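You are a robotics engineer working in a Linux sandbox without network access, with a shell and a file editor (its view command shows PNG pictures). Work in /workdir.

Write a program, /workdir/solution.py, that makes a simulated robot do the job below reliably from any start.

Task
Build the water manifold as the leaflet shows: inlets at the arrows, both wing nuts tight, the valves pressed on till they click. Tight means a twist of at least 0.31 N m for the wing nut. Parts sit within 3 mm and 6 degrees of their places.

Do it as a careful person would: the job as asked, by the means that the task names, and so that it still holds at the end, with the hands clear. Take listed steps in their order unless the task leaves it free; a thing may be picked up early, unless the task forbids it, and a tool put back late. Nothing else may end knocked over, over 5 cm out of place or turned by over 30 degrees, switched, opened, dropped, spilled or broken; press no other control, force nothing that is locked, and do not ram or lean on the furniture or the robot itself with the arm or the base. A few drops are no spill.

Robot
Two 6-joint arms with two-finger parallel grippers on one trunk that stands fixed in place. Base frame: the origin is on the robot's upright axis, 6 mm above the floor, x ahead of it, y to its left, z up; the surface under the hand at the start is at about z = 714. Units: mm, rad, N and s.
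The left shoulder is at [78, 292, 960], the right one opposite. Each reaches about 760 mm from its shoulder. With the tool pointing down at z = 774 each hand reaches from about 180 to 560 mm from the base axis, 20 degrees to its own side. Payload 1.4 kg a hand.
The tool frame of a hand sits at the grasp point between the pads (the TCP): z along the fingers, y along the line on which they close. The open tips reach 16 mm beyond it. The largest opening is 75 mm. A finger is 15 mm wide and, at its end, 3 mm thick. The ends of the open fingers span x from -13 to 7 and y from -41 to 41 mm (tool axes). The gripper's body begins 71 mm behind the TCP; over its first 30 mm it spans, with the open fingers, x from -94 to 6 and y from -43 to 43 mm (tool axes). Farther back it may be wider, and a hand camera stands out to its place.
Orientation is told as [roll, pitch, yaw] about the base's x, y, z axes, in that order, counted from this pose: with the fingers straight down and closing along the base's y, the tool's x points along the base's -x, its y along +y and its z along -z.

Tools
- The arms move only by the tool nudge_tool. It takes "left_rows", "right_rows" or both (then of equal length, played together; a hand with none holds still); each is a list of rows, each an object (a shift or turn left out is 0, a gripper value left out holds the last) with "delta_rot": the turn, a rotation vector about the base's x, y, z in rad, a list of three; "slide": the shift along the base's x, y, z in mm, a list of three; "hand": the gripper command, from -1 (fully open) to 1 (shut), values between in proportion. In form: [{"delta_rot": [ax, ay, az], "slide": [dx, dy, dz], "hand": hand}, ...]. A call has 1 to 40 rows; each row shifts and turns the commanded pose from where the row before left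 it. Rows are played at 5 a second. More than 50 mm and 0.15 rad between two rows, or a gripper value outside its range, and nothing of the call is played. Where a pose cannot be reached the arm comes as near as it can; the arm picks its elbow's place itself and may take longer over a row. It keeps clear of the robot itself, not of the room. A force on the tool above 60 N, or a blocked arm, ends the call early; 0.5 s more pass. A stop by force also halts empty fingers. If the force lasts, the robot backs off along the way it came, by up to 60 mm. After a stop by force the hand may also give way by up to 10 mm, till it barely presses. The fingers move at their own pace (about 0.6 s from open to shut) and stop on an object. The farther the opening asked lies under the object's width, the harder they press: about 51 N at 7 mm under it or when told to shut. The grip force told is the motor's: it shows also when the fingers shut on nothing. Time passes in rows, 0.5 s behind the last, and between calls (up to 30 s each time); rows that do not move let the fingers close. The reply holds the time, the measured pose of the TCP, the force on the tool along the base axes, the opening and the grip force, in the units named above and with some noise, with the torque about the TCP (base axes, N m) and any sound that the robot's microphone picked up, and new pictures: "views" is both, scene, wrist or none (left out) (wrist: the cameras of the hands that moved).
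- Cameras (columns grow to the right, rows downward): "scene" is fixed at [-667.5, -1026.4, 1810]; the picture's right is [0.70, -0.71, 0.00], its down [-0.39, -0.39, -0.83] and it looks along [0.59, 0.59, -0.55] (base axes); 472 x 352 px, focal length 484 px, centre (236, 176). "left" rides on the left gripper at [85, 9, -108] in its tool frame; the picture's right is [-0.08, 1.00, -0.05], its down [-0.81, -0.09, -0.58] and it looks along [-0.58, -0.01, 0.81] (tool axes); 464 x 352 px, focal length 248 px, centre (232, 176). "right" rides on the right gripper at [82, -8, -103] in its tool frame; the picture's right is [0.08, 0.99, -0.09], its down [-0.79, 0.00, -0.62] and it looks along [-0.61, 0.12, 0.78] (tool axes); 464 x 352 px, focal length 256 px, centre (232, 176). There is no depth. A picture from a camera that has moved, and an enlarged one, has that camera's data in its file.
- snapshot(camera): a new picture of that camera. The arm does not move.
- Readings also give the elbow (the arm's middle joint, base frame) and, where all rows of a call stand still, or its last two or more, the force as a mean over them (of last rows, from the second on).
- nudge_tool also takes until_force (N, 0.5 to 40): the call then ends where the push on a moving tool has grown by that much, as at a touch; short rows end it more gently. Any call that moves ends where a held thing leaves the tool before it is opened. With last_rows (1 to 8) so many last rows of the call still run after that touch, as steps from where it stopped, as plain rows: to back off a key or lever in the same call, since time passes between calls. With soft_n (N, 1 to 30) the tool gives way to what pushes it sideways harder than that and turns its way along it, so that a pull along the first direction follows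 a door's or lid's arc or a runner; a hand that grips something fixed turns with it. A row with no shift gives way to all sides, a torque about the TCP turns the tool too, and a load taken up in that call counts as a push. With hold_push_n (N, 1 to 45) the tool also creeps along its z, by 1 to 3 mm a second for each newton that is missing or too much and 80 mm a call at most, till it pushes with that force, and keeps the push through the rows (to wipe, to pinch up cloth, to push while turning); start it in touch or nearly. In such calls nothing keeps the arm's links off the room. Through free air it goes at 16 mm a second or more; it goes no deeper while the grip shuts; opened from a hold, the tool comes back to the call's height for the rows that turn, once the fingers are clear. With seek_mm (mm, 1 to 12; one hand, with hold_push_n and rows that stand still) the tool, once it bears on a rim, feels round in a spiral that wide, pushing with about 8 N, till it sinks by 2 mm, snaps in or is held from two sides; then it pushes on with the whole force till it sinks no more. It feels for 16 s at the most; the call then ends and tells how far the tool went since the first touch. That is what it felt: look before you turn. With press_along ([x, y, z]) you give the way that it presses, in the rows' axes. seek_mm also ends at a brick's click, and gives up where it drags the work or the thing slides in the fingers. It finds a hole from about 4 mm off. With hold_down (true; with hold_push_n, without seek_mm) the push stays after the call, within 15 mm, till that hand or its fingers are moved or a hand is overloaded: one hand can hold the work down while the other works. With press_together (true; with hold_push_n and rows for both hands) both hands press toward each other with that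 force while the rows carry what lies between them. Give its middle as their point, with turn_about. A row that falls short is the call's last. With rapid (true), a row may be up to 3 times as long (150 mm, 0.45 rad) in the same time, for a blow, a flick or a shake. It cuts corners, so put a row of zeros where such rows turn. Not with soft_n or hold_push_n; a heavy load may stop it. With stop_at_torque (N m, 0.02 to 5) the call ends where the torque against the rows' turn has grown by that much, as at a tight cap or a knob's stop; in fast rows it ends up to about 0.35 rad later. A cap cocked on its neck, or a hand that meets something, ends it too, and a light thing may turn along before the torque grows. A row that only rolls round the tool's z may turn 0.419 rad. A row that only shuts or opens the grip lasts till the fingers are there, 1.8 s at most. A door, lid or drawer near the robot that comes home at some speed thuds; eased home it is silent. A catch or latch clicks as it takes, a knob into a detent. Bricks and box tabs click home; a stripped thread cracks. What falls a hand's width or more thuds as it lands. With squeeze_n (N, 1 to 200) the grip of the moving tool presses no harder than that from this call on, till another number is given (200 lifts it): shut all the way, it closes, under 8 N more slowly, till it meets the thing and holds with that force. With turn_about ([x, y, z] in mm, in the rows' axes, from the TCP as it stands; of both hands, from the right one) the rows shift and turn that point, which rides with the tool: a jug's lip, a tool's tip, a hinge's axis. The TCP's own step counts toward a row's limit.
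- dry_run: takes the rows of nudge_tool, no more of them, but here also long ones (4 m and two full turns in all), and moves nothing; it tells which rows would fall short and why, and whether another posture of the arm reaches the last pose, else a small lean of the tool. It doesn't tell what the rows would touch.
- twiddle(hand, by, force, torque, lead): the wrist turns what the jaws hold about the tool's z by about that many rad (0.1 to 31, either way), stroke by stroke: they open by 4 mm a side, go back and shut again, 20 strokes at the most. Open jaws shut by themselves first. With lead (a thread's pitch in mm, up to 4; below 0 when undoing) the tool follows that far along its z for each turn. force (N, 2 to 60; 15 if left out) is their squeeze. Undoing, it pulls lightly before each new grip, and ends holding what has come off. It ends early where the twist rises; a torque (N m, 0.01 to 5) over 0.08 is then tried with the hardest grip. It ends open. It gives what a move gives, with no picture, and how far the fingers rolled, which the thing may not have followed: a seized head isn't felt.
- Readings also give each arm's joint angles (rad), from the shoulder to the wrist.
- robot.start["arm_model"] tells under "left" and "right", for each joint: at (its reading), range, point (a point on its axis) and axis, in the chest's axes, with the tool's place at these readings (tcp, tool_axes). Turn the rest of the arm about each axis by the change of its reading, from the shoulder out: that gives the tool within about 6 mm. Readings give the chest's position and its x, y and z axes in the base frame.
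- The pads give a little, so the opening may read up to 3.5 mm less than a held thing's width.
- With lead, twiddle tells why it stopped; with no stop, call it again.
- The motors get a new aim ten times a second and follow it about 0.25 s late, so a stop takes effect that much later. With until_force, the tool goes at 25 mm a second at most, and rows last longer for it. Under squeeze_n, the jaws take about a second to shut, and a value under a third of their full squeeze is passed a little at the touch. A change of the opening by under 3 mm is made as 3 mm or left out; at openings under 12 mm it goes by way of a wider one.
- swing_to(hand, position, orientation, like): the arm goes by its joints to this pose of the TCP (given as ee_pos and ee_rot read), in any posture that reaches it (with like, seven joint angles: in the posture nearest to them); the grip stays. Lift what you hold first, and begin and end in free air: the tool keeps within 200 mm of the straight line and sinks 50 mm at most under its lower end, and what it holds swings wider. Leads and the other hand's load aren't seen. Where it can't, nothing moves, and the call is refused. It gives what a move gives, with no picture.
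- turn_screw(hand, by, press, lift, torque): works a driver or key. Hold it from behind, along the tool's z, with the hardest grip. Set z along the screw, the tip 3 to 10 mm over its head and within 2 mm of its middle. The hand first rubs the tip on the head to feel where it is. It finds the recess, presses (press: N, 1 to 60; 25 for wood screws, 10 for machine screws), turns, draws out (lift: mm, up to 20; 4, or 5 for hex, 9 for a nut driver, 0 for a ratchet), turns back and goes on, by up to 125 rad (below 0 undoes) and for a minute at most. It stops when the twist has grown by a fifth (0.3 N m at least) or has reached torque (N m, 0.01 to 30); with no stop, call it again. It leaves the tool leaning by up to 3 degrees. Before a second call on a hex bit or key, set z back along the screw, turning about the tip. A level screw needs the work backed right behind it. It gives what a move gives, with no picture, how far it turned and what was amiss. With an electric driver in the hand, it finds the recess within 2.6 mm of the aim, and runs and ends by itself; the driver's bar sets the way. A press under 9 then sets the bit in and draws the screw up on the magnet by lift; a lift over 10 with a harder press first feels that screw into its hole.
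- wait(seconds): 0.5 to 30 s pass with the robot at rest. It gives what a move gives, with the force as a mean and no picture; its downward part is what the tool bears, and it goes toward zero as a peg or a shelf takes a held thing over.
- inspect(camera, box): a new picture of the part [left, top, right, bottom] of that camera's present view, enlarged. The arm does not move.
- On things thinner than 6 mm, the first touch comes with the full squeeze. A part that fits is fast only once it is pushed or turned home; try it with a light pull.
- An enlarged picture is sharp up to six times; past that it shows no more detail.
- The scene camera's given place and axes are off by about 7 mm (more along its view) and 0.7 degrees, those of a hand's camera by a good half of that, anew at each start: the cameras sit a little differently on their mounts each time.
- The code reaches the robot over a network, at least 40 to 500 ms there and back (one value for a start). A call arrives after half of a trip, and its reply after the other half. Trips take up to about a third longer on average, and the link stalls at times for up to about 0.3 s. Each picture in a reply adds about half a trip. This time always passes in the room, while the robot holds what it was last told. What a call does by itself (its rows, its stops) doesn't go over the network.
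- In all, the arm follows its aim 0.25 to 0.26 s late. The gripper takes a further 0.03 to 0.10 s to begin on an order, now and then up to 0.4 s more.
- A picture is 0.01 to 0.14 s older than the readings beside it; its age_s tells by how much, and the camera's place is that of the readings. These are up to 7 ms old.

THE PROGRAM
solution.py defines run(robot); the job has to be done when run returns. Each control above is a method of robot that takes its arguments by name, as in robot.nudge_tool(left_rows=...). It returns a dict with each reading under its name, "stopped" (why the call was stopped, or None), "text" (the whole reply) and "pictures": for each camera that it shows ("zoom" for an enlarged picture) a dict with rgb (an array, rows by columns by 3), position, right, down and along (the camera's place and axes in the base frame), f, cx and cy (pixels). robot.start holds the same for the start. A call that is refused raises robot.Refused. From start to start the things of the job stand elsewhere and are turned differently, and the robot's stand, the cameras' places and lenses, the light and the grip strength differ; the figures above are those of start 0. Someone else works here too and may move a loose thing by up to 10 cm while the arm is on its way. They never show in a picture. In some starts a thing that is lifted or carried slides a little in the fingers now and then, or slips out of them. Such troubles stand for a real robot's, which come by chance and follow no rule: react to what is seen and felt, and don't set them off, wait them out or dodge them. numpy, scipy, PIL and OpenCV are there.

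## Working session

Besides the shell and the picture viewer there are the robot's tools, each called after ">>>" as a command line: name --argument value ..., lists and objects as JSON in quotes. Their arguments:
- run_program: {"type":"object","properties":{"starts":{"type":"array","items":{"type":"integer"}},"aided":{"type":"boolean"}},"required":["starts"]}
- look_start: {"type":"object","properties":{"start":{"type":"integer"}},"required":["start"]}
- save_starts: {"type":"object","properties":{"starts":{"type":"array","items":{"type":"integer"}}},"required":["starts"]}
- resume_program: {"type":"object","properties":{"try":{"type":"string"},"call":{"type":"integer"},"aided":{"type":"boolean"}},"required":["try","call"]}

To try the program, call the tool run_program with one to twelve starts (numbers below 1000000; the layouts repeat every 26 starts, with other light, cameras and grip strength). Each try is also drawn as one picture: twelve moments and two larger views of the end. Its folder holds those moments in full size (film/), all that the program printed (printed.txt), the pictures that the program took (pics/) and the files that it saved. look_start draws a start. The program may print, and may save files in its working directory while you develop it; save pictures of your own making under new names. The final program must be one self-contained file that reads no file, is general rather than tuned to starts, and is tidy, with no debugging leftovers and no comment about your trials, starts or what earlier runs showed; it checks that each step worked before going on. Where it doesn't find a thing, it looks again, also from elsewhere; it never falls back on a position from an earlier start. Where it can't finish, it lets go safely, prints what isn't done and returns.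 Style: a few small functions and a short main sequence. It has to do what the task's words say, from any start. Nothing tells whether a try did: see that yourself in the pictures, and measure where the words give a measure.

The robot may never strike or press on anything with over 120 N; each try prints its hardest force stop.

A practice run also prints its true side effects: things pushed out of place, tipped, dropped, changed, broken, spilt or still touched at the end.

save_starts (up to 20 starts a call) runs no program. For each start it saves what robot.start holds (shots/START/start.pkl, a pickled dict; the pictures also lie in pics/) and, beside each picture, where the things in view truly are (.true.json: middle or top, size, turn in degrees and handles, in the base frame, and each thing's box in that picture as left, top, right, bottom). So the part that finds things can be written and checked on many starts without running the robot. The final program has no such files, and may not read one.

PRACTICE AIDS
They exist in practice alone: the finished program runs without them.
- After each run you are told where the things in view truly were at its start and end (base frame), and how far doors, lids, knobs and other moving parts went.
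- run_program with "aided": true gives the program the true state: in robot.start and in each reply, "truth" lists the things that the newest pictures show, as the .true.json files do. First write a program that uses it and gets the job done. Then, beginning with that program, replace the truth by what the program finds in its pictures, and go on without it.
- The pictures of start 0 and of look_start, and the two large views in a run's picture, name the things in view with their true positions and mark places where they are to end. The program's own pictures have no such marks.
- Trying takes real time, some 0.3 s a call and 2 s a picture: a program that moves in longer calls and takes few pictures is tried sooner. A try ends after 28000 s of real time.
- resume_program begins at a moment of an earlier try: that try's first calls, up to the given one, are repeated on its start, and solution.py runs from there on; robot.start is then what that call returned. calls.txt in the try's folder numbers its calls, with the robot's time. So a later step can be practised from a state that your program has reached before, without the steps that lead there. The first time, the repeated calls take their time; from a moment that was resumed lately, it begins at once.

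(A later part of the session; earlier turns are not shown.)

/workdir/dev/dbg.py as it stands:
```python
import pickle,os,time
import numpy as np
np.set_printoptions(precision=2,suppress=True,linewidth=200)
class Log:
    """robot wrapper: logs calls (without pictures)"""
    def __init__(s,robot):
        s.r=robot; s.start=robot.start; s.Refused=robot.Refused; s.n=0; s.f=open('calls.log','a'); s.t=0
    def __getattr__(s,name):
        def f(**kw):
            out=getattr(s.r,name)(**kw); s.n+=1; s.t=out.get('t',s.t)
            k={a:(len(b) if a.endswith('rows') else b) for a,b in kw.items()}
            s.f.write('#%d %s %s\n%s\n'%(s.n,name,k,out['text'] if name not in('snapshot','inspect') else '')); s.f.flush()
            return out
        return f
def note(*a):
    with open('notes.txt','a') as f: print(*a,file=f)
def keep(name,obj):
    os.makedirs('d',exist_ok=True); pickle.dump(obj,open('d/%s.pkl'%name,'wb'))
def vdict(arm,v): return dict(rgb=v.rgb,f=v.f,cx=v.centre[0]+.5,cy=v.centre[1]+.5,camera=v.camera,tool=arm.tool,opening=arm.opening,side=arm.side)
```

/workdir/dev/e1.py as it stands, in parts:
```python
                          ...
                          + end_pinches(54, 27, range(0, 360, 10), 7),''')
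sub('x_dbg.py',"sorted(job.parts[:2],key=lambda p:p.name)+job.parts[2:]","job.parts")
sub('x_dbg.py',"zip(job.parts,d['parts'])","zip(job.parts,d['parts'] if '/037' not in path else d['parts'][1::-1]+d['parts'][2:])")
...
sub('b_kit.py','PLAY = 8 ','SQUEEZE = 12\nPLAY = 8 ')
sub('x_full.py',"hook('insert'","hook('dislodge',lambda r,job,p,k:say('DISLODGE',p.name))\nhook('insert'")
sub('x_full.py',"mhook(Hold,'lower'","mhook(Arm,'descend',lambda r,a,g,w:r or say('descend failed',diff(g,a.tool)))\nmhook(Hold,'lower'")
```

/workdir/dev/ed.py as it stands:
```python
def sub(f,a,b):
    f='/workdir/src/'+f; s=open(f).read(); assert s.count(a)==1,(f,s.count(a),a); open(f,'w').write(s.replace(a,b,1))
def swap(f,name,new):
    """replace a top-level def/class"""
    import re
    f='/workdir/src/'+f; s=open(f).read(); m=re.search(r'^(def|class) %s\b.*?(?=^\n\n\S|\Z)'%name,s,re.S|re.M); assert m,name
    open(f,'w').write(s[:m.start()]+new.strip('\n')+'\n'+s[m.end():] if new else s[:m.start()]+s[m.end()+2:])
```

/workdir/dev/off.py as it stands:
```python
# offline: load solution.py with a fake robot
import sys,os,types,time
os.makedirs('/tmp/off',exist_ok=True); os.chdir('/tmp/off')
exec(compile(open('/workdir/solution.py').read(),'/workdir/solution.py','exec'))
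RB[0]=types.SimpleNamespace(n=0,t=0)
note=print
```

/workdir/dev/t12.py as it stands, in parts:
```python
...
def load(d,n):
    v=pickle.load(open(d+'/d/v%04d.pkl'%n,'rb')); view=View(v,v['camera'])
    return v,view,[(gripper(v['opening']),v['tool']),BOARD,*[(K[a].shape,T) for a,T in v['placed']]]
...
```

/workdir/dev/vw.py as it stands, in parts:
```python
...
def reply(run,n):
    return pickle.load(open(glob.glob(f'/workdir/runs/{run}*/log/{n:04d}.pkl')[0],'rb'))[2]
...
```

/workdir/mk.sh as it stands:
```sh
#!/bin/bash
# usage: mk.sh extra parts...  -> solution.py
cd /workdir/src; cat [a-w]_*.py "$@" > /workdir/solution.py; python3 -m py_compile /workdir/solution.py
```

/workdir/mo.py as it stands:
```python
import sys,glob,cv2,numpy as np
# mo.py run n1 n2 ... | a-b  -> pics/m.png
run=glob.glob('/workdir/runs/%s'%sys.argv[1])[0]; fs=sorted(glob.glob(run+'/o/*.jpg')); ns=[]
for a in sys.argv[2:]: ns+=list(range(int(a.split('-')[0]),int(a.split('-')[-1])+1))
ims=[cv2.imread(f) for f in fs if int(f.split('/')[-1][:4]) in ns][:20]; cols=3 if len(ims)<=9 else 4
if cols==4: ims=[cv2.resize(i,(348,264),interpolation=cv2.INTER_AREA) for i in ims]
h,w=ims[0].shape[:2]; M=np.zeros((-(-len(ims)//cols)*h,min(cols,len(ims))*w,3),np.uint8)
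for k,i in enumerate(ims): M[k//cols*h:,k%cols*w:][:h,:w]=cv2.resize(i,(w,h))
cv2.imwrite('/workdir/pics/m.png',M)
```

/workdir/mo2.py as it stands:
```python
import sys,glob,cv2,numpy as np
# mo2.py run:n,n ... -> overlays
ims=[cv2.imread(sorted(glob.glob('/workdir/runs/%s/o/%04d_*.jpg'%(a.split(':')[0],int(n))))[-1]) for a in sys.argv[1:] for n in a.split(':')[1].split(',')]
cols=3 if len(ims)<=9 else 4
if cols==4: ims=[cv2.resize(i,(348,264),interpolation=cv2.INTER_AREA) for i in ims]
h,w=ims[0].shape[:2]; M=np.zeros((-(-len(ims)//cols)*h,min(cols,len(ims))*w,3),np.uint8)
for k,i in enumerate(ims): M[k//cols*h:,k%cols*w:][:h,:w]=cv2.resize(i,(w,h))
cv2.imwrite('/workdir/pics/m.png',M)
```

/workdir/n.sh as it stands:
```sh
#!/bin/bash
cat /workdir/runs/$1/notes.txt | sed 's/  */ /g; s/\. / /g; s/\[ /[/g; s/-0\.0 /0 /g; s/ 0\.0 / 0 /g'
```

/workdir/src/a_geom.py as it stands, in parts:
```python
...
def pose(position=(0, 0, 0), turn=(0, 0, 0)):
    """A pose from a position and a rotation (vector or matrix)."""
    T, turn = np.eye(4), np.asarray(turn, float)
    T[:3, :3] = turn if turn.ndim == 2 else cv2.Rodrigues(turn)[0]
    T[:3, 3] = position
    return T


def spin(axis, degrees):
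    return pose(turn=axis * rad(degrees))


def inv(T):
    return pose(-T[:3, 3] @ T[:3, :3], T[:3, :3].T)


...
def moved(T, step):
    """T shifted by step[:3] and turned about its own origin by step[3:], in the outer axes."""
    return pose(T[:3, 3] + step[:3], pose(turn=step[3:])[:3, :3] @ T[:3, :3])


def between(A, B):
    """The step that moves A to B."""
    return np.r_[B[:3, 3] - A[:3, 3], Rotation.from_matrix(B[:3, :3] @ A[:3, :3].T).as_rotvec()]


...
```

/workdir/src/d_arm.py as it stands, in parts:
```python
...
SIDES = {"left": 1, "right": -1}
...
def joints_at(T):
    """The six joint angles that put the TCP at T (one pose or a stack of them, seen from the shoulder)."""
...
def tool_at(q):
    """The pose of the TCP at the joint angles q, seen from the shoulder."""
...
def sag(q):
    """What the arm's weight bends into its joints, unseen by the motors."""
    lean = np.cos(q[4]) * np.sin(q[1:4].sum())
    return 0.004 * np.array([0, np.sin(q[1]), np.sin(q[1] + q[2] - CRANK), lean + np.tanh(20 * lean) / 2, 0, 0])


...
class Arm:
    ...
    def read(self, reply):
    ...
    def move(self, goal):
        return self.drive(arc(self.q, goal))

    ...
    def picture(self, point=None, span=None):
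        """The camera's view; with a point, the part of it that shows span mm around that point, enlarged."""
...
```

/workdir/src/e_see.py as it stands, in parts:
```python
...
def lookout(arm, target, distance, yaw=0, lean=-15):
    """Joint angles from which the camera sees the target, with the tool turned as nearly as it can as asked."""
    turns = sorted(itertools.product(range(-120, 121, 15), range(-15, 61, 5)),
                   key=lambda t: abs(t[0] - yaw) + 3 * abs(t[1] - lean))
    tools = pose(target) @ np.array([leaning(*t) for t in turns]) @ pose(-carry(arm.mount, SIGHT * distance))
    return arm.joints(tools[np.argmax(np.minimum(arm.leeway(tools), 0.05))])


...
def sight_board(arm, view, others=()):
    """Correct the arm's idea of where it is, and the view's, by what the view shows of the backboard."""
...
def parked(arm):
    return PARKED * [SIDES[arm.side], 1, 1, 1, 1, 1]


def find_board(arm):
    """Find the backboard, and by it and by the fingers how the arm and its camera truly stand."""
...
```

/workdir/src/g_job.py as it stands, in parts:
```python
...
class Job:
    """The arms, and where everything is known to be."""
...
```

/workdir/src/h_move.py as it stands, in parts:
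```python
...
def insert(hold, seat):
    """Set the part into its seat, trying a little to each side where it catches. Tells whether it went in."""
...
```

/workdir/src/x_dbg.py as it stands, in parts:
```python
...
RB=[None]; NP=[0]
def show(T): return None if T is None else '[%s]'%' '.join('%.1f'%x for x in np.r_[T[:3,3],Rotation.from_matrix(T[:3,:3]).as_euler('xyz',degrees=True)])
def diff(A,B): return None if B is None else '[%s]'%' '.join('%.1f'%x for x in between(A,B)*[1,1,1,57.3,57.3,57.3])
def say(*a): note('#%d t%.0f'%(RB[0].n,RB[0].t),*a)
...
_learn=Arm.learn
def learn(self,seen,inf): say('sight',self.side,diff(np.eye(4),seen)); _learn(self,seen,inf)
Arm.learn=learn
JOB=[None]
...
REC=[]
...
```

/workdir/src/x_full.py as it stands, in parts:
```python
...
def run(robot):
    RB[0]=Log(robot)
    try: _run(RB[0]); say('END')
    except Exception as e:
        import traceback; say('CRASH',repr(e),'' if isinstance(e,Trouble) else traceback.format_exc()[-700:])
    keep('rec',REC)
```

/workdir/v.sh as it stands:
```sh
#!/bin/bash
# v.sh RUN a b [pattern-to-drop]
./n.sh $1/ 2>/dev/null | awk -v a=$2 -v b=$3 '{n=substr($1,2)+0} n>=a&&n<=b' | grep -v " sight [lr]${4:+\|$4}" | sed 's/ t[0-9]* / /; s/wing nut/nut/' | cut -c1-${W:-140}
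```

```bash
cd /workdir; python3 mo2.py 039_start19:216,281,282 039_start23:225,236 039_start24:175,186 039_start22:218,598 039_start18:114,117 039_start21:507; ./v.sh 039_start19 276 290 | cut -c1-110
```

```text
#277 refit strap [0.5 -95.2 49.6 -0.2 0.3 179.9] d [-0.2 0.2 -0.1 -0.1 -0.2 0.2] 0.93
#277 FITTED strap
#277 plan nut [-114.2 -274.1 7.3 84.8 -0.7 143.9] 5.13
#277 plan nut [-57.4 391.9 -11.4 93.1 6.3 -120.5] 4.67
#281 refit nut None d None 0.02
#282 sight failed
#282 refit red valve None d None 0.02
#282 refit red valve None d None 0.08
#283 search red valve [6.4 466.8 -1.8 88.3 18.4 19.8] 0.91 vis 1.00
#284 search red valve [-29.0 304.1 11.2 87.4 17.5 -144.3] 0.84 vis 1.00
#285 search nut [-58.0 408.0 -6.6 92.8 3.4 -121.9] 0.77 vis 0.98
#287 refit nut [-57.8 407.7 -6.5 92.3 1.2 -121.7] d [0.2 -0.3 0.7 -1.6 1.6 0.2] 0.70
```

View /workdir/pics/m.png

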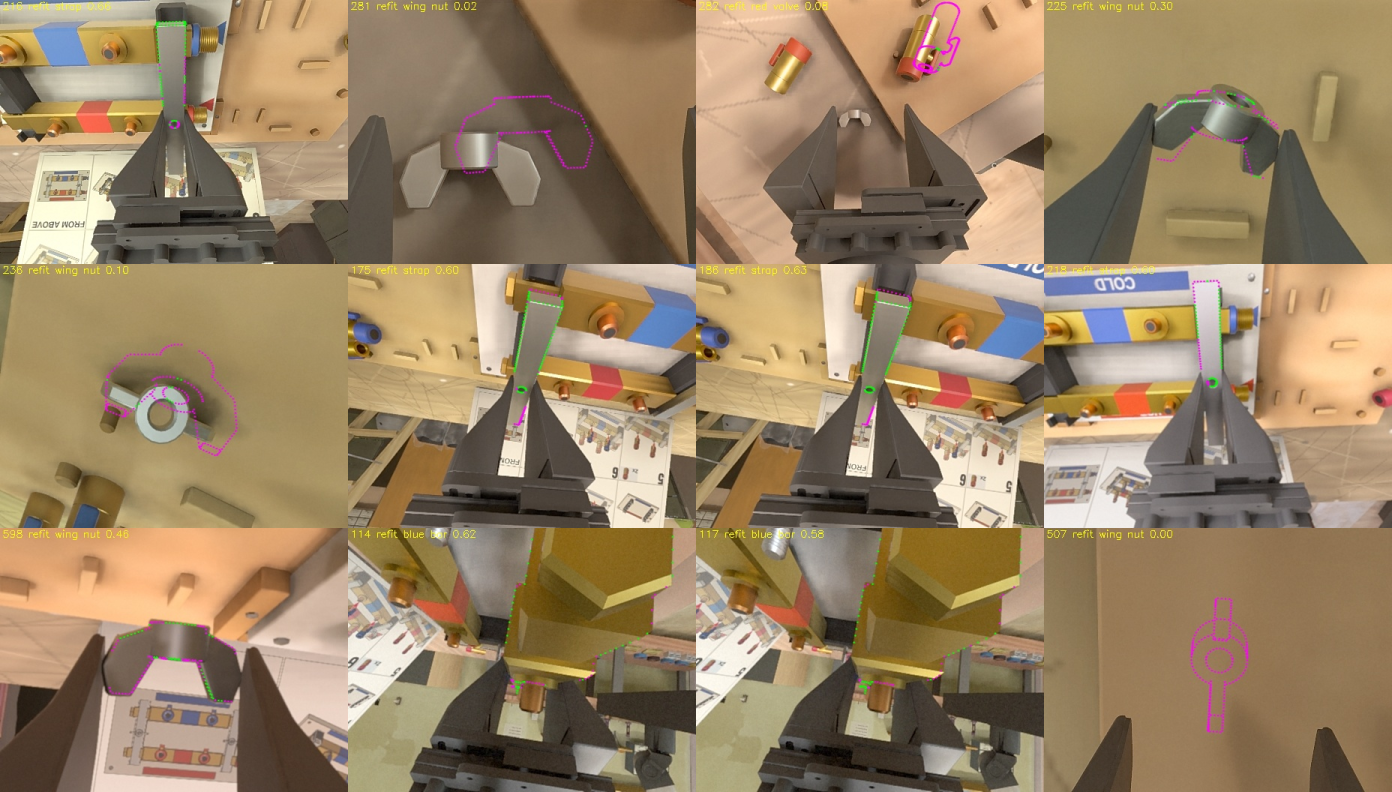

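```bash
cd /workdir; ./n.sh 039_start19 | awk '{n=substr($1,2)+0} n<330' | grep "sight left" | cut -c1-70; ./v.sh 039_start21 494 512 | cut -c1-110; python3 - <<'EOF'
import pickle,numpy as np,glob
np.set_printoptions(precision=0,suppress=True,linewidth=160)
for k in (0,2,4,5,7):
    a=pickle.load(open('/workdir/runs/039_start19/d/cp_%d.pkl'%k,'rb'))['arms'][0]
    print(k,a['errors']*np.r_[1,1,1,[1000]*12],np.sqrt(np.diag(a['doubt']))*np.r_[1,1,1,[1000]*12])
EOF
```

```text
#4 t13 sight left [0.0 0 0.0 -7.3 -2.7 -0.2]
#6 t16 sight left [1.4 2.7 3.4 -1.1 -0.7 0.0]
#8 t20 sight left [16.1 -5.5 -5.0 0.8 -0.6 -0.4]
#10 t25 sight left [-2.0 2.5 0.7 -0.1 -0.6 -0.3]
#12 t33 sight left [-5.2 0.8 -2.3 0.2 0 -0.1]
#14 t40 sight left [2.6 -7.6 -0.6 1.5 -0.5 0.5]
#16 t42 sight left [-2.8 8.0 2.1 0.3 -0.2 0.8]
#49 t121 sight left [-11.5 -3.7 4.0 -1.3 0.4 0.3]
#59 t141 sight left [4.5 0.2 0.5 -0.5 -0.5 0.0]
#63 t147 sight left [1.0 2.2 -1.5 -0.4 -0.2 0.1]
#78 t173 sight left [14.7 -1.9 -1.7 0 -0.3 -0.1]
#81 t181 sight left [1.1 -0.6 5.2 0.7 -2.3 -0.0]
#84 t183 sight left [-4.2 -2.3 -7.6 1.3 -0.1 -0.5]
#104 t222 sight left [-0.9 -0.7 -1.4 0.8 0.8 -0.2]
#116 t248 sight left [8.3 3.9 -1.6 0.8 0.9 -0.1]
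#119 t251 sight left [-0.8 0.3 0.7 0.1 1.9 -0.1]
#141 t296 sight left [0.6 0.4 -1.3 0.1 1.6 -0.1]
#215 t458 sight left [-8.3 -0.7 -1.5 -0.1 1.5 -0.1]
#218 t460 sight left [0.9 -0.4 1.1 -0.2 0.2 0.1]
#238 t498 sight left [0.5 0.9 2.8 -0.1 0.2 0.1]
#322 t658 sight left [-2.1 -0.4 -0.7 0 0.1 -0.1]
#325 t661 sight left [1.5 0.2 -0.8 0 -0.1 0.0]
#494 take nut ('right', '[2.4 11.3 14.2 179.0 -76.5 -100.9]', 36.0, 34.2, '[-72.7 -291.9 61.4 179.8 15.3 122.0
#495 sight failed
#496 refit nut [-65.6 -304.8 51.2 92.1 -16.8 -153.4] d [-0.5 -0.6 0.9 -2.8 4.4 -4.7] 0.86
#496 dest [-90.2 -294.0 3.1 28.9 -8.3 -172.1] 1314 4.5
#497 TEXT stopped in row 16 (right hand): the held thing left the tool []
#504 search nut [-95.5 -294.3 -1.1 1.1 -0.2 -87.6] 0.82 vis 1.00
#504 plan nut [-95.5 -294.3 0.1 1.1 -0.2 -87.6] 0.13
#507 refit nut None d None 0.00
#508 sight failed
#509 search nut [-33.4 -269.4 0 1.0 -0.4 -83.2] 0.84 vis 1.00
#511 refit nut [-33.5 -269.7 -0.4 0.7 -1.3 -82.7] d [-0.1 -0.2 -0.5 -0.9 0.2 0.5] 0.87
0 [ 19. -58. -15.  11. -15.  16.   0.  15. -91. 209.  27.  13.  -2.  -1.   3.] [ 1.  1.  2.  4.  5. 15. 15.  6.  6.  6.  3.  6.  2.  2.  5.]
2 [ 14. -60.  -6.  23.  -4.  30.  -4.   2. -63. 212.   5.   9.  -6.  -6.  18.] [ 1.  1.  1.  3.  4. 15. 15.  5.  6.  5.  5.  6.  2.  2.  5.]
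4 [ 14. -59.  -6.  25.  -3.  28.  -4.   3. -68. 198.  13.   4.  -5.  -8.  20.] [ 1.  1.  1.  3.  4. 15. 15.  5.  6.  6.  4.  6.  2.  2.  5.]
5 [ 14. -59.  -6.  24.  -4.  29.  -8.   6. -71. 192.  12.  -3.  -6.  -7.  20.] [ 1.  1.  1.  3.  4. 15. 15.  6.  7.  7.  6.  7.  1.  2.  5.]
7 [ 14. -61.  -4.  22.  -6.  32.  -9.   1. -50. 175.  24.  -5.  -6.  -5.  27.] [ 1.  1.  1.  2.  4. 15. 15.  5.  5.  4.  3.  5.  1.  1.  4.]
```

```bash
cd /workdir; cat > dev/an25.py <<'EOF'
import pickle,numpy as np,glob,re,sys
np.set_printoptions(precision=0,suppress=True,linewidth=160)
for d in sorted(glob.glob('/workdir/runs/%s*'%sys.argv[1])):
    f=sorted(glob.glob(d+'/d/cp_*'),key=lambda f:int(f.split('_')[-1][:-4]))[-1]; L=open(d+'/notes.txt').read()
    for a in pickle.load(open(f,'rb'))['arms']:
        v=np.array([np.linalg.norm(list(map(float,m.split()[:3]))) for m in re.findall(r'sight %s \[(.*?)\]'%a['side'],L)])
        if v[6:].max()>6 or len(sys.argv)>2: print(d[-2:],a['side'][0],*np.int32(a['errors']*np.r_[1,1,1,[1000]*12])[3:],'| mount',a['mount'][:3,3],'inn %.1f %.1f'%(np.median(v[6:]),v[6:].max()))
EOF
python3 dev/an25.py 039 all; python3 mo.py 039_start19 1-17
```

```text
13 l 7 -12 -5 -1 4 2 -16 -39 -16 1 -3 0 | mount [  88.   10. -113.] inn 0.8 6.5
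13 r -5 -18 41 2 16 -2 -25 -39 37 -5 -3 0 | mount [  78.   -3. -103.] inn 0.7 5.6
14 l 5 -15 -73 -1 11 -7 -1 0 -77 0 1 0 | mount [  76.    6. -104.] inn 1.0 7.2
14 r -1 -15 23 0 8 -8 -34 1 25 1 -1 -1 | mount [  80.  -12. -106.] inn 1.0 4.4
15 l 6 -8 -1 0 6 -10 -42 -17 -4 3 0 -1 | mount [  80.   10. -101.] inn 1.2 2.0
15 r -6 -6 -71 -2 7 -11 51 24 -71 1 1 0 | mount [  74.  -17. -106.] inn 1.5 4.0
16 l 5 -8 21 0 6 3 8 0 20 -1 2 -2 | mount [  89.    3. -104.] inn 1.1 8.2
16 r 13 -22 -45 -16 33 -36 98 -34 -80 6 1 4 | mount [  80.   -2. -106.] inn 2.0 10.0
17 l -6 -3 -36 -2 4 19 -102 -3 -16 -3 2 -13 | mount [  79.    8. -107.] inn 2.6 9.0
17 r -1 -11 19 1 10 1 -7 -19 9 1 0 5 | mount [  87.  -10. -105.] inn 1.3 4.4
18 l 5 -18 47 0 15 -3 -30 11 48 -2 0 -1 | mount [  84.   16. -107.] inn 1.4 7.0
18 r -7 -10 44 6 4 -5 17 13 56 -1 1 0 | mount [  80.   -9. -110.] inn 1.0 3.6
19 l 21 -5 31 -8 0 -49 174 23 -4 -6 -4 27 | mount [  80.    1. -108.] inn 2.1 14.9
19 r -1 -13 -7 3 2 1 -1 -15 -12 4 -5 1 | mount [  86.   -3. -109.] inn 1.1 4.1
20 l 9 -11 -33 -4 10 5 -72 -48 -56 2 0 3 | mount [  95.    8. -114.] inn 2.2 4.2
20 r -5 -13 -84 -3 0 12 42 43 -81 5 1 -3 | mount [ 80.  -9. -97.] inn 0.9 8.6
21 l 7 -12 25 3 6 0 36 -25 25 0 3 -2 | mount [ 82.   9. -99.] inn 1.7 6.4
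21 r 0 -17 -48 0 8 4 24 -36 -50 -6 -1 -6 | mount [  79.   -2. -103.] inn 0.8 4.9
22 l 2 -10 8 -2 4 -4 -2 25 5 -3 0 0 | mount [  84.    6. -103.] inn 0.5 3.7
22 r -2 -9 -10 0 0 8 15 -21 -15 2 4 -2 | mount [  79.   -4. -101.] inn 1.0 7.1
23 l 6 -17 21 0 6 2 -11 3 19 1 0 0 | mount [  74.    7. -100.] inn 1.2 5.1
23 r 0 -16 25 2 10 0 -63 -41 23 -1 -1 -7 | mount [  76.   -6. -101.] inn 1.1 7.3
24 l 6 -9 -38 0 10 -10 20 -9 -41 -1 0 -1 | mount [  84.    9. -105.] inn 0.9 3.7
24 r 5 -19 7 4 32 -57 119 8 11 0 -1 -3 | mount [ 76. -13. -97.] inn 2.2 16.1
```

View /workdir/pics/m.png

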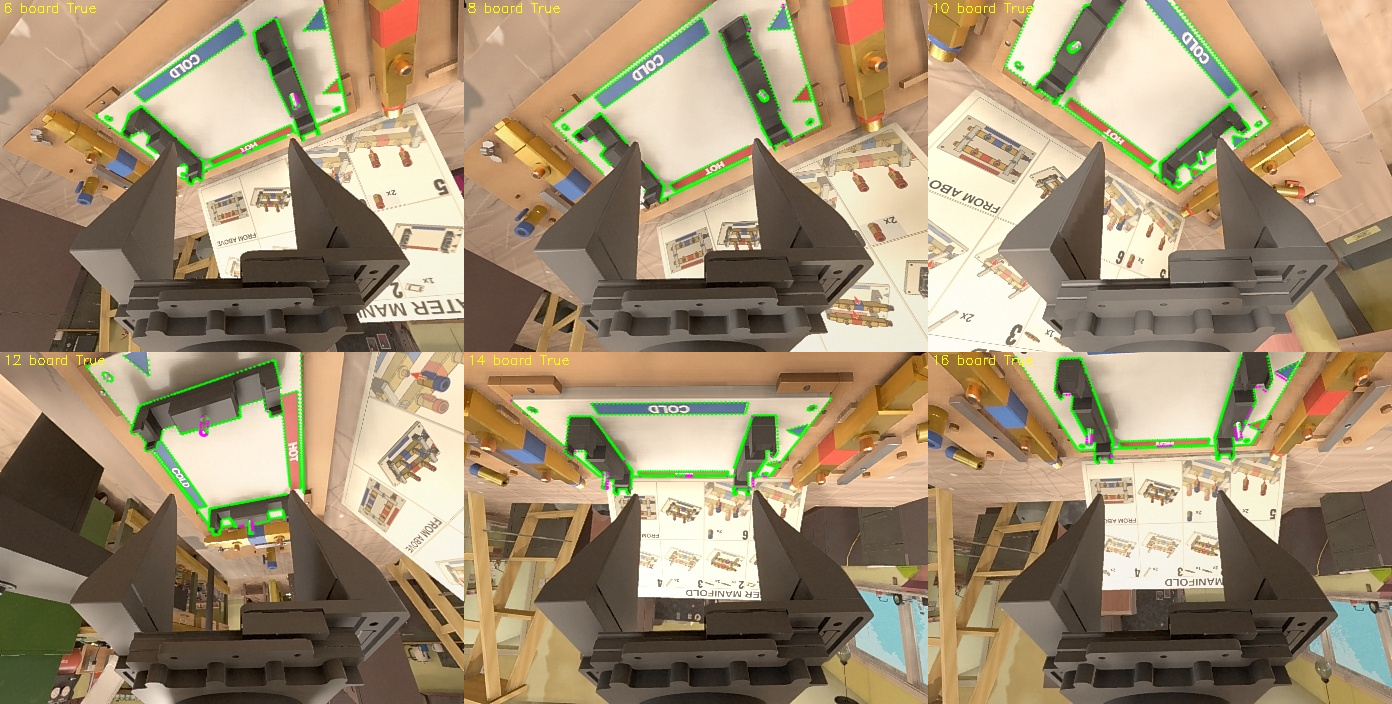

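```bash
cd /workdir; python3 - <<'EOF'
import sys; sys.path.insert(0,'dev')
from ed import *
sub('x_dbg.py',"def learn(self,seen,inf): say('sight',self.side,diff(np.eye(4),seen)); _learn(self,seen,inf)",
"CAL=[]\ndef learn(self,seen,inf): say('sight',self.side,diff(np.eye(4),seen)); CAL.append(dict(n=RB[0].n,side=self.side,motors=self.motors,slack=self.slack,camera=inv(seen)@self.camera,inf=inf,mount=self.mount.copy(),base=self.base,errors=self.errors,load=self.load,joints=self.reply[self.side+'_joint angles'])); _learn(self,seen,inf)")
sub('x_full.py',"    keep('rec',REC)","    keep('rec',REC); keep('cal',CAL)")
EOF
cat > src/x_cal.py <<'EOF'
def run(robot):
    RB[0]=Log(robot); job=JOB[0]=Job(RB[0]); rng=np.random.default_rng(0)
    for arm in job.arms: arm.move(parked(arm))
    for arm in job.arms:
        job.busy=arm; find_board(arm)
        for k in range(26):
            d=rng.uniform(260,400); lean=rng.uniform(-15,35)
            arm.move(lookout(arm,(rng.uniform(-100,40),SIDES[arm.side]*rng.uniform(-80,220),40),d,rng.uniform(-120,120),lean)); sight_board(arm,arm.picture())
        arm.move(parked(arm))
    keep('cal',CAL)
EOF
./mk.sh x_dbg.py x_cal.py
```

```text
(no output)
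```

>>> run_program --starts '[19,24,17]'

```text
start 19: the program ran to its end; ended at 295 s after 132 calls; force stops 0; side effects: none; picture: runs/040_start19/film.png
truly, at the start (base frame, mm): red manifold bar middle [454.0, 276.0, 768.0], turned -178.0 degrees; blue manifold bar middle [467.0, -133.0, 768.0], turned -178.0 degrees; clamp strap middle [500.0, 349.0, 758.0], turned 100.0 degrees; clamp strap middle [514.0, -189.0, 758.0], turned -88.0 degrees; wing nut middle [382.0, 461.0, 737.0], turned -119.0 degrees; wing nut middle [360.0, -199.0, 752.0], turned 145.0 degrees; red valve middle [402.0, 372.0, 755.0], turned -135.0 degrees; red valve middle [467.0, 495.0, 740.0], turned 29.0 degrees; blue valve middle [472.0, -245.0, 772.0], turned -97.0 degrees; blue valve middle [589.0, -301.0, 748.0], turned -49.0 degrees; work light middle [209.0, -608.0, 898.0], turned -42.0 degrees
truly, at the end (base frame, mm): red manifold bar middle [454.0, 276.0, 768.0], turned -178.0 degrees; blue manifold bar middle [467.0, -133.0, 768.0], turned -178.0 degrees; clamp strap middle [500.0, 349.0, 758.0], turned 100.0 degrees; clamp strap middle [514.0, -189.0, 758.0], turned -88.0 degrees; wing nut middle [382.0, 461.0, 737.0], turned -119.0 degrees; wing nut middle [360.0, -199.0, 752.0], turned 145.0 degrees; red valve middle [402.0, 372.0, 755.0], turned -135.0 degrees; red valve middle [467.0, 495.0, 740.0], turned 29.0 degrees; blue valve middle [472.0, -245.0, 772.0], turned -97.0 degrees; blue valve middle [589.0, -301.0, 748.0], turned -49.0 degrees; work light middle [209.0, -608.0, 898.0], turned -42.0 degrees; manifold backboard middle [460.0, 71.0, 779.0], turned -88.0 degrees

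start 24: the program ran to its end; ended at 362 s after 132 calls; force stops 0; side effects: none; picture: runs/040_start24/film.png
truly, at the start (base frame, mm): red manifold bar middle [449.0, 260.0, 758.0], turned 179.0 degrees; blue manifold bar middle [441.0, -150.0, 758.0], turned 179.0 degrees; clamp strap middle [495.0, 316.0, 747.0], turned -91.0 degrees; clamp strap middle [485.0, -208.0, 747.0], turned 100.0 degrees; wing nut middle [366.0, 385.0, 742.0], turned -122.0 degrees; wing nut middle [387.0, -240.0, 742.0], turned 21.0 degrees; red valve middle [465.0, 428.0, 733.0], turned 88.0 degrees; red valve middle [579.0, 459.0, 729.0], turned 166.0 degrees; blue valve middle [489.0, -252.0, 744.0], turned -172.0 degrees; blue valve middle [535.0, -289.0, 746.0], turned 95.0 degrees; manifold backboard middle [445.0, 55.0, 769.0], turned -91.0 degrees; manifold job board middle [445.0, 55.0, 732.0], turned -91.0 degrees; work light middle [158.0, -611.0, 888.0], turned -45.0 degrees
truly, at the end (base frame, mm): red manifold bar middle [449.0, 260.0, 758.0], turned 179.0 degrees; blue manifold bar middle [441.0, -150.0, 758.0], turned 179.0 degrees; clamp strap middle [495.0, 316.0, 747.0], turned -91.0 degrees; clamp strap middle [485.0, -208.0, 747.0], turned 100.0 degrees; wing nut middle [387.0, -240.0, 742.0], turned 21.0 degrees; red valve middle [465.0, 428.0, 733.0], turned 88.0 degrees; red valve middle [579.0, 459.0, 729.0], turned 166.0 degrees; blue valve middle [489.0, -252.0, 744.0], turned -172.0 degrees; blue valve middle [535.0, -289.0, 746.0], turned 95.0 degrees; work light middle [158.0, -611.0, 888.0], turned -45.0 degrees

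start 17: the program ran to its end; ended at 269 s after 132 calls; force stops 0; side effects: none; picture: runs/040_start17/film.png
truly, at the start (base frame, mm): red manifold bar middle [525.0, -258.0, 761.0], turned 175.0 degrees; blue manifold bar middle [545.0, 151.0, 761.0], turned 173.0 degrees; clamp strap middle [606.0, 198.0, 751.0], turned 80.0 degrees; clamp strap middle [568.0, -311.0, 751.0], turned -98.0 degrees; wing nut middle [468.0, -324.0, 745.0], turned -80.0 degrees; red valve middle [538.0, 261.0, 750.0], turned -150.0 degrees; red valve middle [654.0, 237.0, 748.0], turned 10.0 degrees; blue valve middle [515.0, -381.0, 765.0], turned -111.0 degrees; blue valve middle [614.0, -384.0, 765.0], turned -95.0 degrees; work light middle [210.0, -697.0, 891.0], turned -49.0 degrees
truly, at the end (base frame, mm): red manifold bar middle [525.0, -258.0, 761.0], turned 175.0 degrees; blue manifold bar middle [545.0, 151.0, 761.0], turned 173.0 degrees; clamp strap middle [606.0, 198.0, 751.0], turned 80.0 degrees; clamp strap middle [568.0, -311.0, 751.0], turned -98.0 degrees; wing nut middle [470.0, 335.0, 730.0], turned -12.0 degrees; wing nut middle [468.0, -324.0, 745.0], turned -80.0 degrees; red valve middle [538.0, 261.0, 750.0], turned -150.0 degrees; red valve middle [654.0, 237.0, 748.0], turned 10.0 degrees; blue valve middle [515.0, -381.0, 765.0], turned -111.0 degrees; blue valve middle [614.0, -384.0, 765.0], turned -95.0 degrees; work light battery middle [106.0, -789.0, 1038.0], turned -49.0 degrees; work light middle [210.0, -697.0, 891.0], turned -49.0 degrees
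truly, parts that move: work light switch turns from -25 (shut) to 25 (open) degrees: 25 at the start, 25 to 25 on the way, 25 at the end
```

```bash
cd /workdir/dev; cat > an26.py <<'EOF'
exec(open('/workdir/dev/off.py').read())
from scipy.optimize import least_squares
np.set_printoptions(precision=0,suppress=True,linewidth=200)
D={}
for s in (19,24,17):
    C=pickle.load(open('/workdir/runs/040_start%d/d/cal.pkl'%s,'rb'))
    for side in SIDES: D[s,side[0]]=[c for c in C if c['side']==side][1:]
SZ=dict(base=6,off=6,mrot=3,mpos=3,gain=6,sag=1,sl=6,sin=6,cos=6,sg=3,f=1)
def model(p,c,ref):
    m=c['motors']; q=m+p['off']+sag(m)*(1+100*p['sag'])+c['slack']*(1+100*p['sl'])+p['gain']*(m-[0,.5,1.5,1,0,0])+p['sin']*np.sin(m)+p['cos']*np.cos(m)
    return moved(ref['base'],p['base']*[300,300,300,1,1,1])@tool_at(q)@pose(p['mpos']*300,p['mrot'])@ref['mount']
def solve(C,names):
    def un(x):
        p={k:np.zeros(n) for k,n in SZ.items()}; i=0
        for k in names: p[k]=x[i:i+SZ[k]]; i+=SZ[k]
        return p
    def res(x):
        p=un(x); tip=inv(C[-1]['mount'])
        return np.r_[np.concatenate([between(model(p,c,C[-1])@tip,c['camera']@tip)*[1,1,1,200,200,200] for c in C]),x*3]
    r=least_squares(res,np.zeros(sum(SZ[k] for k in names))); e=r.fun[:6*len(C)].reshape(-1,6)
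    return un(r.x),e
if __name__=='__main__':
  for names in (['base','off'],['base','off','mrot'],['base','off','mrot','mpos'],['base','off','gain'],['base','off','sl','sag'],['base','off','sin','cos']):
    print(names)
    for k,C in D.items():
        p,e=solve(C,names); print('  ',k,len(C),'%.2f %.2f'%(np.sqrt((e[:,:3]**2).sum(1).mean()),np.sqrt((e[:,3:]**2).sum(1).mean())*5),*[p[n]*(300 if n=='mpos' else 1000) for n in names[1:]])
EOF
python3 an26.py
```

```text
['base', 'off']
   (19, 'l') 31 4.73 6.85 [  2.  -1. -44. 172.  28.  19.]
   (19, 'r') 31 0.83 5.55 [ -1.  11.   6. -16. -12. -13.]
   (24, 'l') 31 0.75 3.32 [  1.  12.  -7.  20.  -6. -39.]
   (24, 'r') 31 2.41 4.47 [ -3.  11. -12.  85.  18.   2.]
   (17, 'l') 31 2.32 3.72 [ -0.   1.   6. -81.  -7. -33.]
   (17, 'r') 31 0.90 3.95 [ -2.  14.  -7.  -9. -21.  14.]
['base', 'off', 'mrot']
   (19, 'l') 31 4.61 4.49 [  0.   2. -43. 171.  26. -19.] [-8.  1. 35.]
   (19, 'r') 31 0.78 3.48 [ -0.   5.   6. -15. -11. -15.] [ 4. -4.  3.]
   (24, 'l') 31 0.72 3.00 [  0.  14.  -6.  19.  -6. -39.] [-2.  2. -1.]
   (24, 'r') 31 2.40 4.12 [ -2.  13. -12.  85.  18.   8.] [ 3.  0. -5.]
   (17, 'l') 31 2.19 3.26 [  1.  -1.   3. -77.  -5.   9.] [  4.  -2. -40.]
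   (17, 'r') 31 0.83 2.88 [ -1.  15.  -6. -10. -21.  14.] [4. 1. 3.]
['base', 'off', 'mrot', 'mpos']
   (19, 'l') 31 4.43 4.38 [ -0.   2. -34. 160.  25.   8.] [-8.  1.  8.] [ 1. -1.  6.]
   (19, 'r') 31 0.75 3.49 [ -1.   5.   4. -12. -11.  -6.] [ 4. -5. -6.] [-1. -0. -1.]
   (24, 'l') 31 0.68 3.00 [  0.  13.  -6.  19.  -6. -20.] [ -2.   2. -20.] [ 0. -1. -0.]
   (24, 'r') 31 2.35 4.12 [-2. 13. -7. 79. 19.  2.] [3. 0. 2.] [1. 1. 3.]
   (17, 'l') 31 2.09 3.27 [  0.  -1.  11. -85.  -5. -16.] [  3.  -3. -17.] [3. 1. 4.]
   (17, 'r') 31 0.77 2.88 [ -1.  14.  -6.  -8. -21.   8.] [4. 1. 8.] [-0.  0. -2.]
['base', 'off', 'gain']
   (19, 'l') 31 4.00 7.37 [  2. -11.   3. 124.  27.  19.] [ -1. -38. -27.  -3.   5.  -1.]
   (19, 'r') 31 0.76 4.75 [ -2.   7.   5. -15. -13. -12.] [ 2.  8.  7. 10.  4. -1.]
   (24, 'l') 31 0.68 3.10 [  1.  10.  -2.  21.  -5. -39.] [ 3.  2. -2. -2. -5.  1.]
   (24, 'r') 31 2.38 4.31 [-3.  7. -9. 86. 17.  3.] [-1.  2. -3. -4. -0. -1.]
   (17, 'l') 31 1.82 4.25 [  3. -26.  20. -67.  -7. -33.] [12. 23.  4.  2. -1.  3.]
   (17, 'r') 31 0.76 3.73 [ -2.  12.  -4.  -4. -21.  15.] [ 4.  7.  3.  2. -5.  1.]
['base', 'off', 'sl', 'sag']
   (19, 'l') 31 4.19 9.01 [  1.   8. -30. 171.  26.  17.] [  1.  21.  96.  13. -10.   3.] [-33.]
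   (19, 'r') 31 0.80 4.72 [ -1.  13.   5. -13. -12. -13.] [ -0.  -9. -32. -11.  -4.  -1.] [-5.]
   (24, 'l') 31 0.68 2.98 [  1.   9.  -6.  17.  -5. -39.] [-2.  2.  1. -6. -1. -7.] [6.]
   (24, 'r') 31 2.26 4.65 [ -3.   7. -16.  83.  19.   3.] [ 4.  6. -5. -2. -4.  3.] [11.]
   (17, 'l') 31 2.08 3.82 [  0.  -9.   8. -80.  -8. -33.] [ -4. -12. -19.  -6.  -3.  -8.] [8.]
   (17, 'r') 31 0.83 3.81 [ -2.  14.  -6.  -8. -22.  15.] [ -1.  -6. -24. -10.   1.  -4.] [-1.]
['base', 'off', 'sin', 'cos']
   (19, 'l') 31 3.52 8.40 [ -3. -23.  63.  96.   2.  20.] [ -5. -38. -57.  15.  10.  -1.] [11. 33. 32.  3. 30.  2.]
   (19, 'r') 31 0.74 4.50 [  5.  -6.   6.  14.  -7. -12.] [ -5.  15.  -0. -20.   5.  -1.] [-12.   8.  -8. -23.  -6.  -0.]
   (24, 'l') 31 0.67 3.09 [ -1.  10.  -3.  28.  -9. -39.] [ 1.  2.  0. -8. -5.  2.] [ 4. -1.  2. -3.  4.  0.]
   (24, 'r') 31 2.26 4.17 [ -7. -18.  19.  81.   7.   3.] [  3.  10. -25.  -2.  -0.  -2.] [ 8. 25.  0. -2. 11. -0.]
   (17, 'l') 31 1.72 4.27 [ -4.  10. -10. -53.   1. -34.] [  7.  -1.  29. -10.  -1.   5.] [ 14. -42.   6.  -4.  -7.   1.]
   (17, 'r') 31 0.71 3.62 [ -2. -13.   4.   1. -12.  16.] [ 4. 20. -8. -2. -6.  1.] [  1.  18.  -6.  -6. -10.  -0.]
```

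```bash
cd /workdir/dev; cat > an27.py <<'EOF'
exec(open('/workdir/dev/an26.py').read().split('if __name__')[0])
SZ.update(rot=3,piv=3,k=1)
def model(p,c,ref):
    m=c['motors']; q=m+p['off']+sag(m)*(1+100*p['sag'])+c['slack']*(1+100*p['sl'])
    P=pose(p['piv']*1000)
    T=pose((tool_at(q)@P)[:3,3],tool_at(q+np.r_[0,0,0,p['rot']])[:3,:3])@inv(P)
    return moved(ref['base'],p['base']*[300,300,300,1,1,1])@T@pose(p['mpos']*300,p['mrot'])@ref['mount']
for names in (['base','off','rot'],['base','off','rot','mrot'],['base','rot','mrot']):
    print(names)
    for k,C in D.items():
        p,e=solve(C,names); print('  ',k,len(C),'%.2f %.2f'%(np.sqrt((e[:,:3]**2).sum(1).mean()),np.sqrt((e[:,3:]**2).sum(1).mean())*5),*[p[n]*(300 if n=='mpos' else 1000) for n in names[1:]],show(moved(C[-1]['base'],p['base']*[300,300,300,1,1,1])))
EOF
python3 an27.py
```

```text
['base', 'off', 'rot']
   (19, 'l') 31 4.63 7.10 [  1.   0. -45. 174.  30. -12.] [-1. -2. 30.] [-366.3 236.5 198.0 1.0 -0.4 -2.3]
   (19, 'r') 31 0.79 5.50 [ -2.  11.   6. -16.  -6. -15.] [-1. -8.  0.] [-413.9 -357.0 214.8 0.1 -1.2 -1.8]
   (24, 'l') 31 0.70 3.24 [  1.   8.  -5.  15.  -5. -38.] [ 7. -1. -2.] [-387.3 239.1 222.7 0.2 -0.9 1.3]
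   (24, 'r') 31 2.35 4.58 [ -3.  15. -14.  92.  14.   5.] [-10.   4.  -1.] [-359.1 -363.3 221.2 0.1 -0.7 1.0]
   (17, 'l') 31 2.20 3.59 [ -1.   2.   3. -78.   3.   9.] [ -0. -11. -43.] [-534.2 304.1 225.7 0.0 -0.3 5.5]
   (17, 'r') 31 0.86 3.81 [ -3.  11.  -5. -12. -14.  13.] [ 4. -8. -0.] [-463.9 -288.9 224.3 -0.1 -0.6 5.5]
['base', 'off', 'rot', 'mrot']
   (19, 'l') 31 4.57 4.74 [ -2.   4. -45. 175.  36. -17.] [ -5. -11.  15.] [-9.  1. 15.] [-365.7 237.0 198.2 0.7 -0.6 -2.5]
   (19, 'r') 31 0.77 3.50 [ -1.   4.   6. -16.  -8. -15.] [ 2. -3.  1.] [ 4. -5.  1.] [-413.6 -357.4 214.9 -0.1 -0.9 -1.8]
   (24, 'l') 31 0.69 2.89 [ -0.  10.  -5.  16.  -3. -38.] [ 5. -4. -1.] [-2.  1. -1.] [-387.1 239.3 222.7 0.1 -1.0 1.3]
   (24, 'r') 31 2.33 4.19 [ -1.  19. -14.  93.  11.   6.] [-11.   8.  -0.] [ 3.  1. -0.] [-358.7 -363.6 221.3 0.2 -0.8 1.1]
   (17, 'l') 31 2.18 3.24 [  0.  -3.   3. -78.  -2.   9.] [  2.  -4. -21.] [  3.  -3. -21.] [-534.4 303.8 225.9 0.2 -0.0 5.6]
   (17, 'r') 31 0.83 2.87 [ -1.  14.  -5. -11. -20.  14.] [ 3. -0.  1.] [4. 1. 1.] [-463.5 -289.4 224.3 -0.1 -0.7 5.6]
['base', 'rot', 'mrot']
   (19, 'l') 31 12.08 7.98 [143.  18.  15.] [-4.  6. 15.] [-392.5 250.6 199.8 0.8 -1.7 -1.6]
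   (19, 'r') 31 1.13 3.64 [ -7. -13.  -7.] [ 4. -5. -7.] [-411.0 -357.3 213.4 -0.1 -0.6 -1.9]
   (24, 'l') 31 1.47 3.14 [ 21.  -8. -19.] [ -1.  -0. -19.] [-390.4 238.0 222.4 0.4 -0.7 1.4]
   (24, 'r') 31 5.86 4.00 [82. 21.  0.] [ 1. -0.  0.] [-376.2 -371.4 218.6 -0.1 -0.6 0.7]
   (17, 'l') 31 5.14 3.50 [-69.  -3. -18.] [  0.  -1. -18.] [-517.9 298.2 224.6 -0.3 -0.3 5.4]
   (17, 'r') 31 1.53 3.68 [ -8. -22.   5.] [ 2. -1.  5.] [-459.9 -288.5 224.4 -0.1 -0.1 5.2]
```

```bash
cd /workdir/dev; cat > an27.py <<'EOF'
exec(open('/workdir/dev/an26.py').read().split('if __name__')[0])
SZ.update(sh=3,tl=3,tr=3,br=3)
def model(p,c,ref):
    m=joints_at(pose(p['sh']*1000,p['br'])@tool_at(c['motors'])@pose(p['tl']*1000,p['tr'])); q=m+p['off']+sag(m)*(1+100*p['sag'])+c['slack']*(1+100*p['sl'])
    return moved(ref['base'],p['base']*[300,300,300,1,1,1])@tool_at(q)@pose(p['mpos']*300,p['mrot'])@ref['mount']
for k,C in D.items():
    d=np.array([np.delete(c['joints'],2)*[1,1,1,1,1,1]-c['motors'] for c in C]); print(k,d.mean(0)*1000,d.std(0)*1000)
for names in (['base','off','sh'],['base','off','tl','tr']):
    print(names)
    for k,C in D.items():
        p,e=solve(C,names); print('  ',k,len(C),'%.2f %.2f'%(np.sqrt((e[:,:3]**2).sum(1).mean()),np.sqrt((e[:,3:]**2).sum(1).mean())*5),*[p[n]*(300 if n=='mpos' else 1000) for n in names[1:]],show(moved(C[-1]['base'],p['base']*[300,300,300,1,1,1])))
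EOF
python3 an27.py
```

```text
(19, 'l') [ 926.   -0.    1.   -0. 1571.  462.] [ 659.    1.    2.    1.    1. 1924.]
(19, 'r') [   0.   -0.    1.   -0. 1465.   -0.] [  1.   1.   2.   2. 570.   1.]
(24, 'l') [1067.   -0.    1.   -1. 1571.  290.] [ 539.    1.    2.    2.    1. 1750.]
(24, 'r') [  -0.   -0.    1.   -1. 1520.   -0.] [  1.   1.   2.   2. 522.   1.]
(17, 'l') [1125.    0.    1.   -0. 1571.  136.] [ 483.    1.    2.    1.    1. 1268.]
(17, 'r') [  -0.   -0.    1.   -1. 1453.   -0.] [  1.   1.   2.   2. 592.   1.]
['base', 'off', 'sh']
   (19, 'l') 31 3.96 6.50 [  3.  13. -41. 175.  30.  22.] [ 50. -16. -29.] [-414.7 251.1 226.0 0.4 -1.5 -2.2]
   (19, 'r') 31 0.76 5.57 [ -1.  13.   6. -18. -12. -13.] [ 28.  -9. -23.] [-443.0 -346.7 237.1 0.1 -1.3 -1.8]
   (24, 'l') 31 0.72 3.21 [  1.  10.  -7.  21.  -5. -39.] [-18.  30.  49.] [-367.7 210.0 174.3 0.2 -0.8 1.3]
   (24, 'r') 31 1.97 4.74 [-3. 22. -4. 79. 15.  3.] [ 54.  13. -95.] [-412.8 -377.5 316.3 0.4 -1.3 1.0]
   (17, 'l') 31 2.37 3.78 [  0.   1.   0. -69. -12. -34.] [-20.  44.  86.] [-508.1 263.8 137.0 -0.1 -0.5 5.6]
   (17, 'r') 31 0.84 4.02 [ -2.  14.  -6. -10. -20.  14.] [  5. -37.  28.] [-472.4 -252.1 196.7 -0.3 -0.7 5.5]
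['base', 'off', 'tl', 'tr']
   (19, 'l') 31 4.42 4.24 [  0.  -0. -32. 161.  23.   8.] [ 1. -1.  7.] [-7.  1.  8.] [-367.1 238.7 207.3 0.9 -0.5 -2.4]
   (19, 'r') 31 0.76 3.50 [ -1.   5.   4. -12. -11.  -6.] [-1. -1. -1.] [ 4. -5. -6.] [-413.7 -356.8 213.6 -0.1 -0.9 -1.7]
   (24, 'l') 31 0.68 3.00 [  0.  13.  -6.  19.  -6. -20.] [ 0. -1. -0.] [ -2.   2. -20.] [-386.3 239.1 223.0 0.0 -1.0 1.3]
   (24, 'r') 31 2.36 4.11 [-2. 13. -7. 80. 19.  2.] [1. 1. 3.] [3. 0. 2.] [-359.6 -365.4 224.2 0.1 -0.7 1.1]
   (17, 'l') 31 2.10 3.24 [  0.  -0.  10. -85.  -5. -16.] [2. 1. 4.] [  3.  -2. -16.] [-533.0 304.0 232.7 0.1 -0.0 5.6]
   (17, 'r') 31 0.77 2.89 [ -1.  14.  -6.  -8. -21.   8.] [-0.  0. -2.] [4. 1. 8.] [-462.7 -288.9 222.7 -0.0 -0.7 5.6]
```

```bash
cd /workdir/dev; cat > an28.py <<'EOF'
exec(open('/workdir/dev/an26.py').read().split('if __name__')[0])
C=D[19,'l']; p,e=solve(C,['base','off','mrot'])
B=inv(pose((460,71,742+7.5))@spin(Z,2))@pose((60,300,960)); print(show(B))
R=[]
for c,r in zip(C,e):
    T=inv(B)@c['camera']@inv(C[-1]['mount']); F=tool_at(c['motors']); d=between(F,T); A=spin(Z,np.degrees(c['motors'][0]))[:3,:3]
    R.append(np.r_[c['n'],c['motors']*100,c['motors'][1:4].sum()*100,d[:3]@A,d[3:]@A*1000,(joints_at(T)-c['motors'])*1000,r[:3]])
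R=np.array(R); print(np.int32(R[np.argsort(R[:,7])]))
EOF
python3 an28.py
```

```text
[-391.8 242.8 210.5 0.0 0.0 -2.0]
[[  66  -69  -21  233   36   -6    4  247   -3   18  -18   55  137    2   35  118  -79  101   30   59    3    0    0]
 [  14  -86  -15  241   22   45  -79  248   -6   23  -18   46  157    4   59  113  -76   82   11   81    1    2    0]
 [  22  -70  -10  224   40   19  -44  254   -4   16  -16   48  145   -6   31  114  -86  104   24   59    2    1    0]
 [  44  -49  -58  240   79   31  -72  261   -2   11  -13   50  141   -1   16  131  -43   40   38   41    2   -2   -1]
 [  46    3    9  182   85  -10   24  276   -4   -4   -4   54  122  -10  -41   97 -111  136   58  -12    2    0    0]
 [   6  -49   22  174   79   -3   -3  277   -3   10   -8   56  137  -14    3  115 -133  155   48   33    3    0    0]
 [  26  -68   11  200   66   51 -121  277   -5   17  -10   44  158   -4   31  111 -110  128   34   55    0    0    0]
 [  48  -15   -9  178  112   -5    5  282   -3    2   -4   51  129  -12  -22  106  -91  114   50    2    4    0    0]
 [  36  -56   48  108  128   -8   15  285  -10   10   -3   54  134  -16    3  114 -170  192   48   30    1    0    1]
 [  20  -71   55   95  134    2  -49  285  -13   14   -4   51  147   -9   13  133 -208  220   46   33    0    0    2]
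 [  58  -71   69   86  130    8  -74  286  -17   12   -5   43  153  -10   10  141 -236  245   39   29   -5    0    1]
 [  30    1   23  164   98  -12   48  287   -4   -4   -1   51  119  -14  -35   97 -125  147   52  -10    2    0    0]
 [  60  -77   59  100  128    9  -80  288  -12   16   -9   47  155  -11   18  146 -218  222   42   38    0   -1    0]
 [  34  -80   46  106  136    8  -85  289   -7   19   -9   46  151  -14   27  148 -204  201   40   49    5   -3    0]
 [  28  -34   -7  179  121   -1  -40  292   -3    5   -3   54  132  -19  -14  110  -94  117   51   12    3   -2    0]
 [  42  -23   64   89  139  -21  127  293  -14    2   -2   46  119  -20  -10  101 -172  193   43   16   -3    2    1]
 [  54  -19   33  118  141    2  -75  294   -5    1   -1   47  135  -19  -18  134 -190  191   46    7    4    0    0]
 [  64  -24   51  124  118  -10   76  294   -9    6    0   47  126  -14   -4  100 -155  182   45   15   -1    1    1]
 [  16  -69   55  102  138  -21 -180  296  -12    9  -12   50  136  -24    4  114 -167  196   47   34   -4   -1    0]
 [  38  -43   68  105  122  -21  133  297  -14    6   -3   47  129  -19   -2   96 -158  195   45   22   -4    1    1]
 [  50  -97   71   86  140   38 -152  298  -16   19   -6   38  158  -13   28  140 -225  224   36   48   -2    0    1]
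 [  10  -48   67  106  127   -3 -132  301  -13    9   -6   39  149  -18    6  127 -199  222   38   26   -6    1    0]
 [  12  -25   60  128  111  -38  152  301   -9    3   -5   46  121  -18   -9   95 -147  177   44   12   -2    0    0]
 [  18  -71   42  117  142   22 -155  301   -5   16   -8   39  153  -14   24  147 -197  192   39   42    4   -2   -1]
 [  32  -50   53  109  140   -3   -3  302  -10   11    2   46  133  -19    6  117 -179  196   45   27    0    0    1]
 [  56   -9   51  115  139    3   90  306  -10    0    4   43  124  -21  -19   93 -146  177   42    2   -1    2    0]
 [   8  -47   84   88  136   -5   -1  309  -18    7    4   43  133  -23   -1   95 -164  203   43   21   -9    4    1]
 [  40  -44   28  152  128   -1   29  309    0   11    2   46  129  -22    6  121 -148  155   47   27    6   -1   -1]
 [  52  -99  -12  190  132   38 -182  310  -10   21   -5   34  157  -22   60   94  -64   91   40   88    0   -4   -1]
 [  24  -16   69  114  131  -15  -73  314  -12    1    3   45  128  -29  -14   95 -160  194   45   11   -8    2    0]
 [  62   53    1  201  113  -54  184  316  -12  -17   -1   38   99  -14  -87   38  -40   59   30  -86    0   -3   -1]]
```

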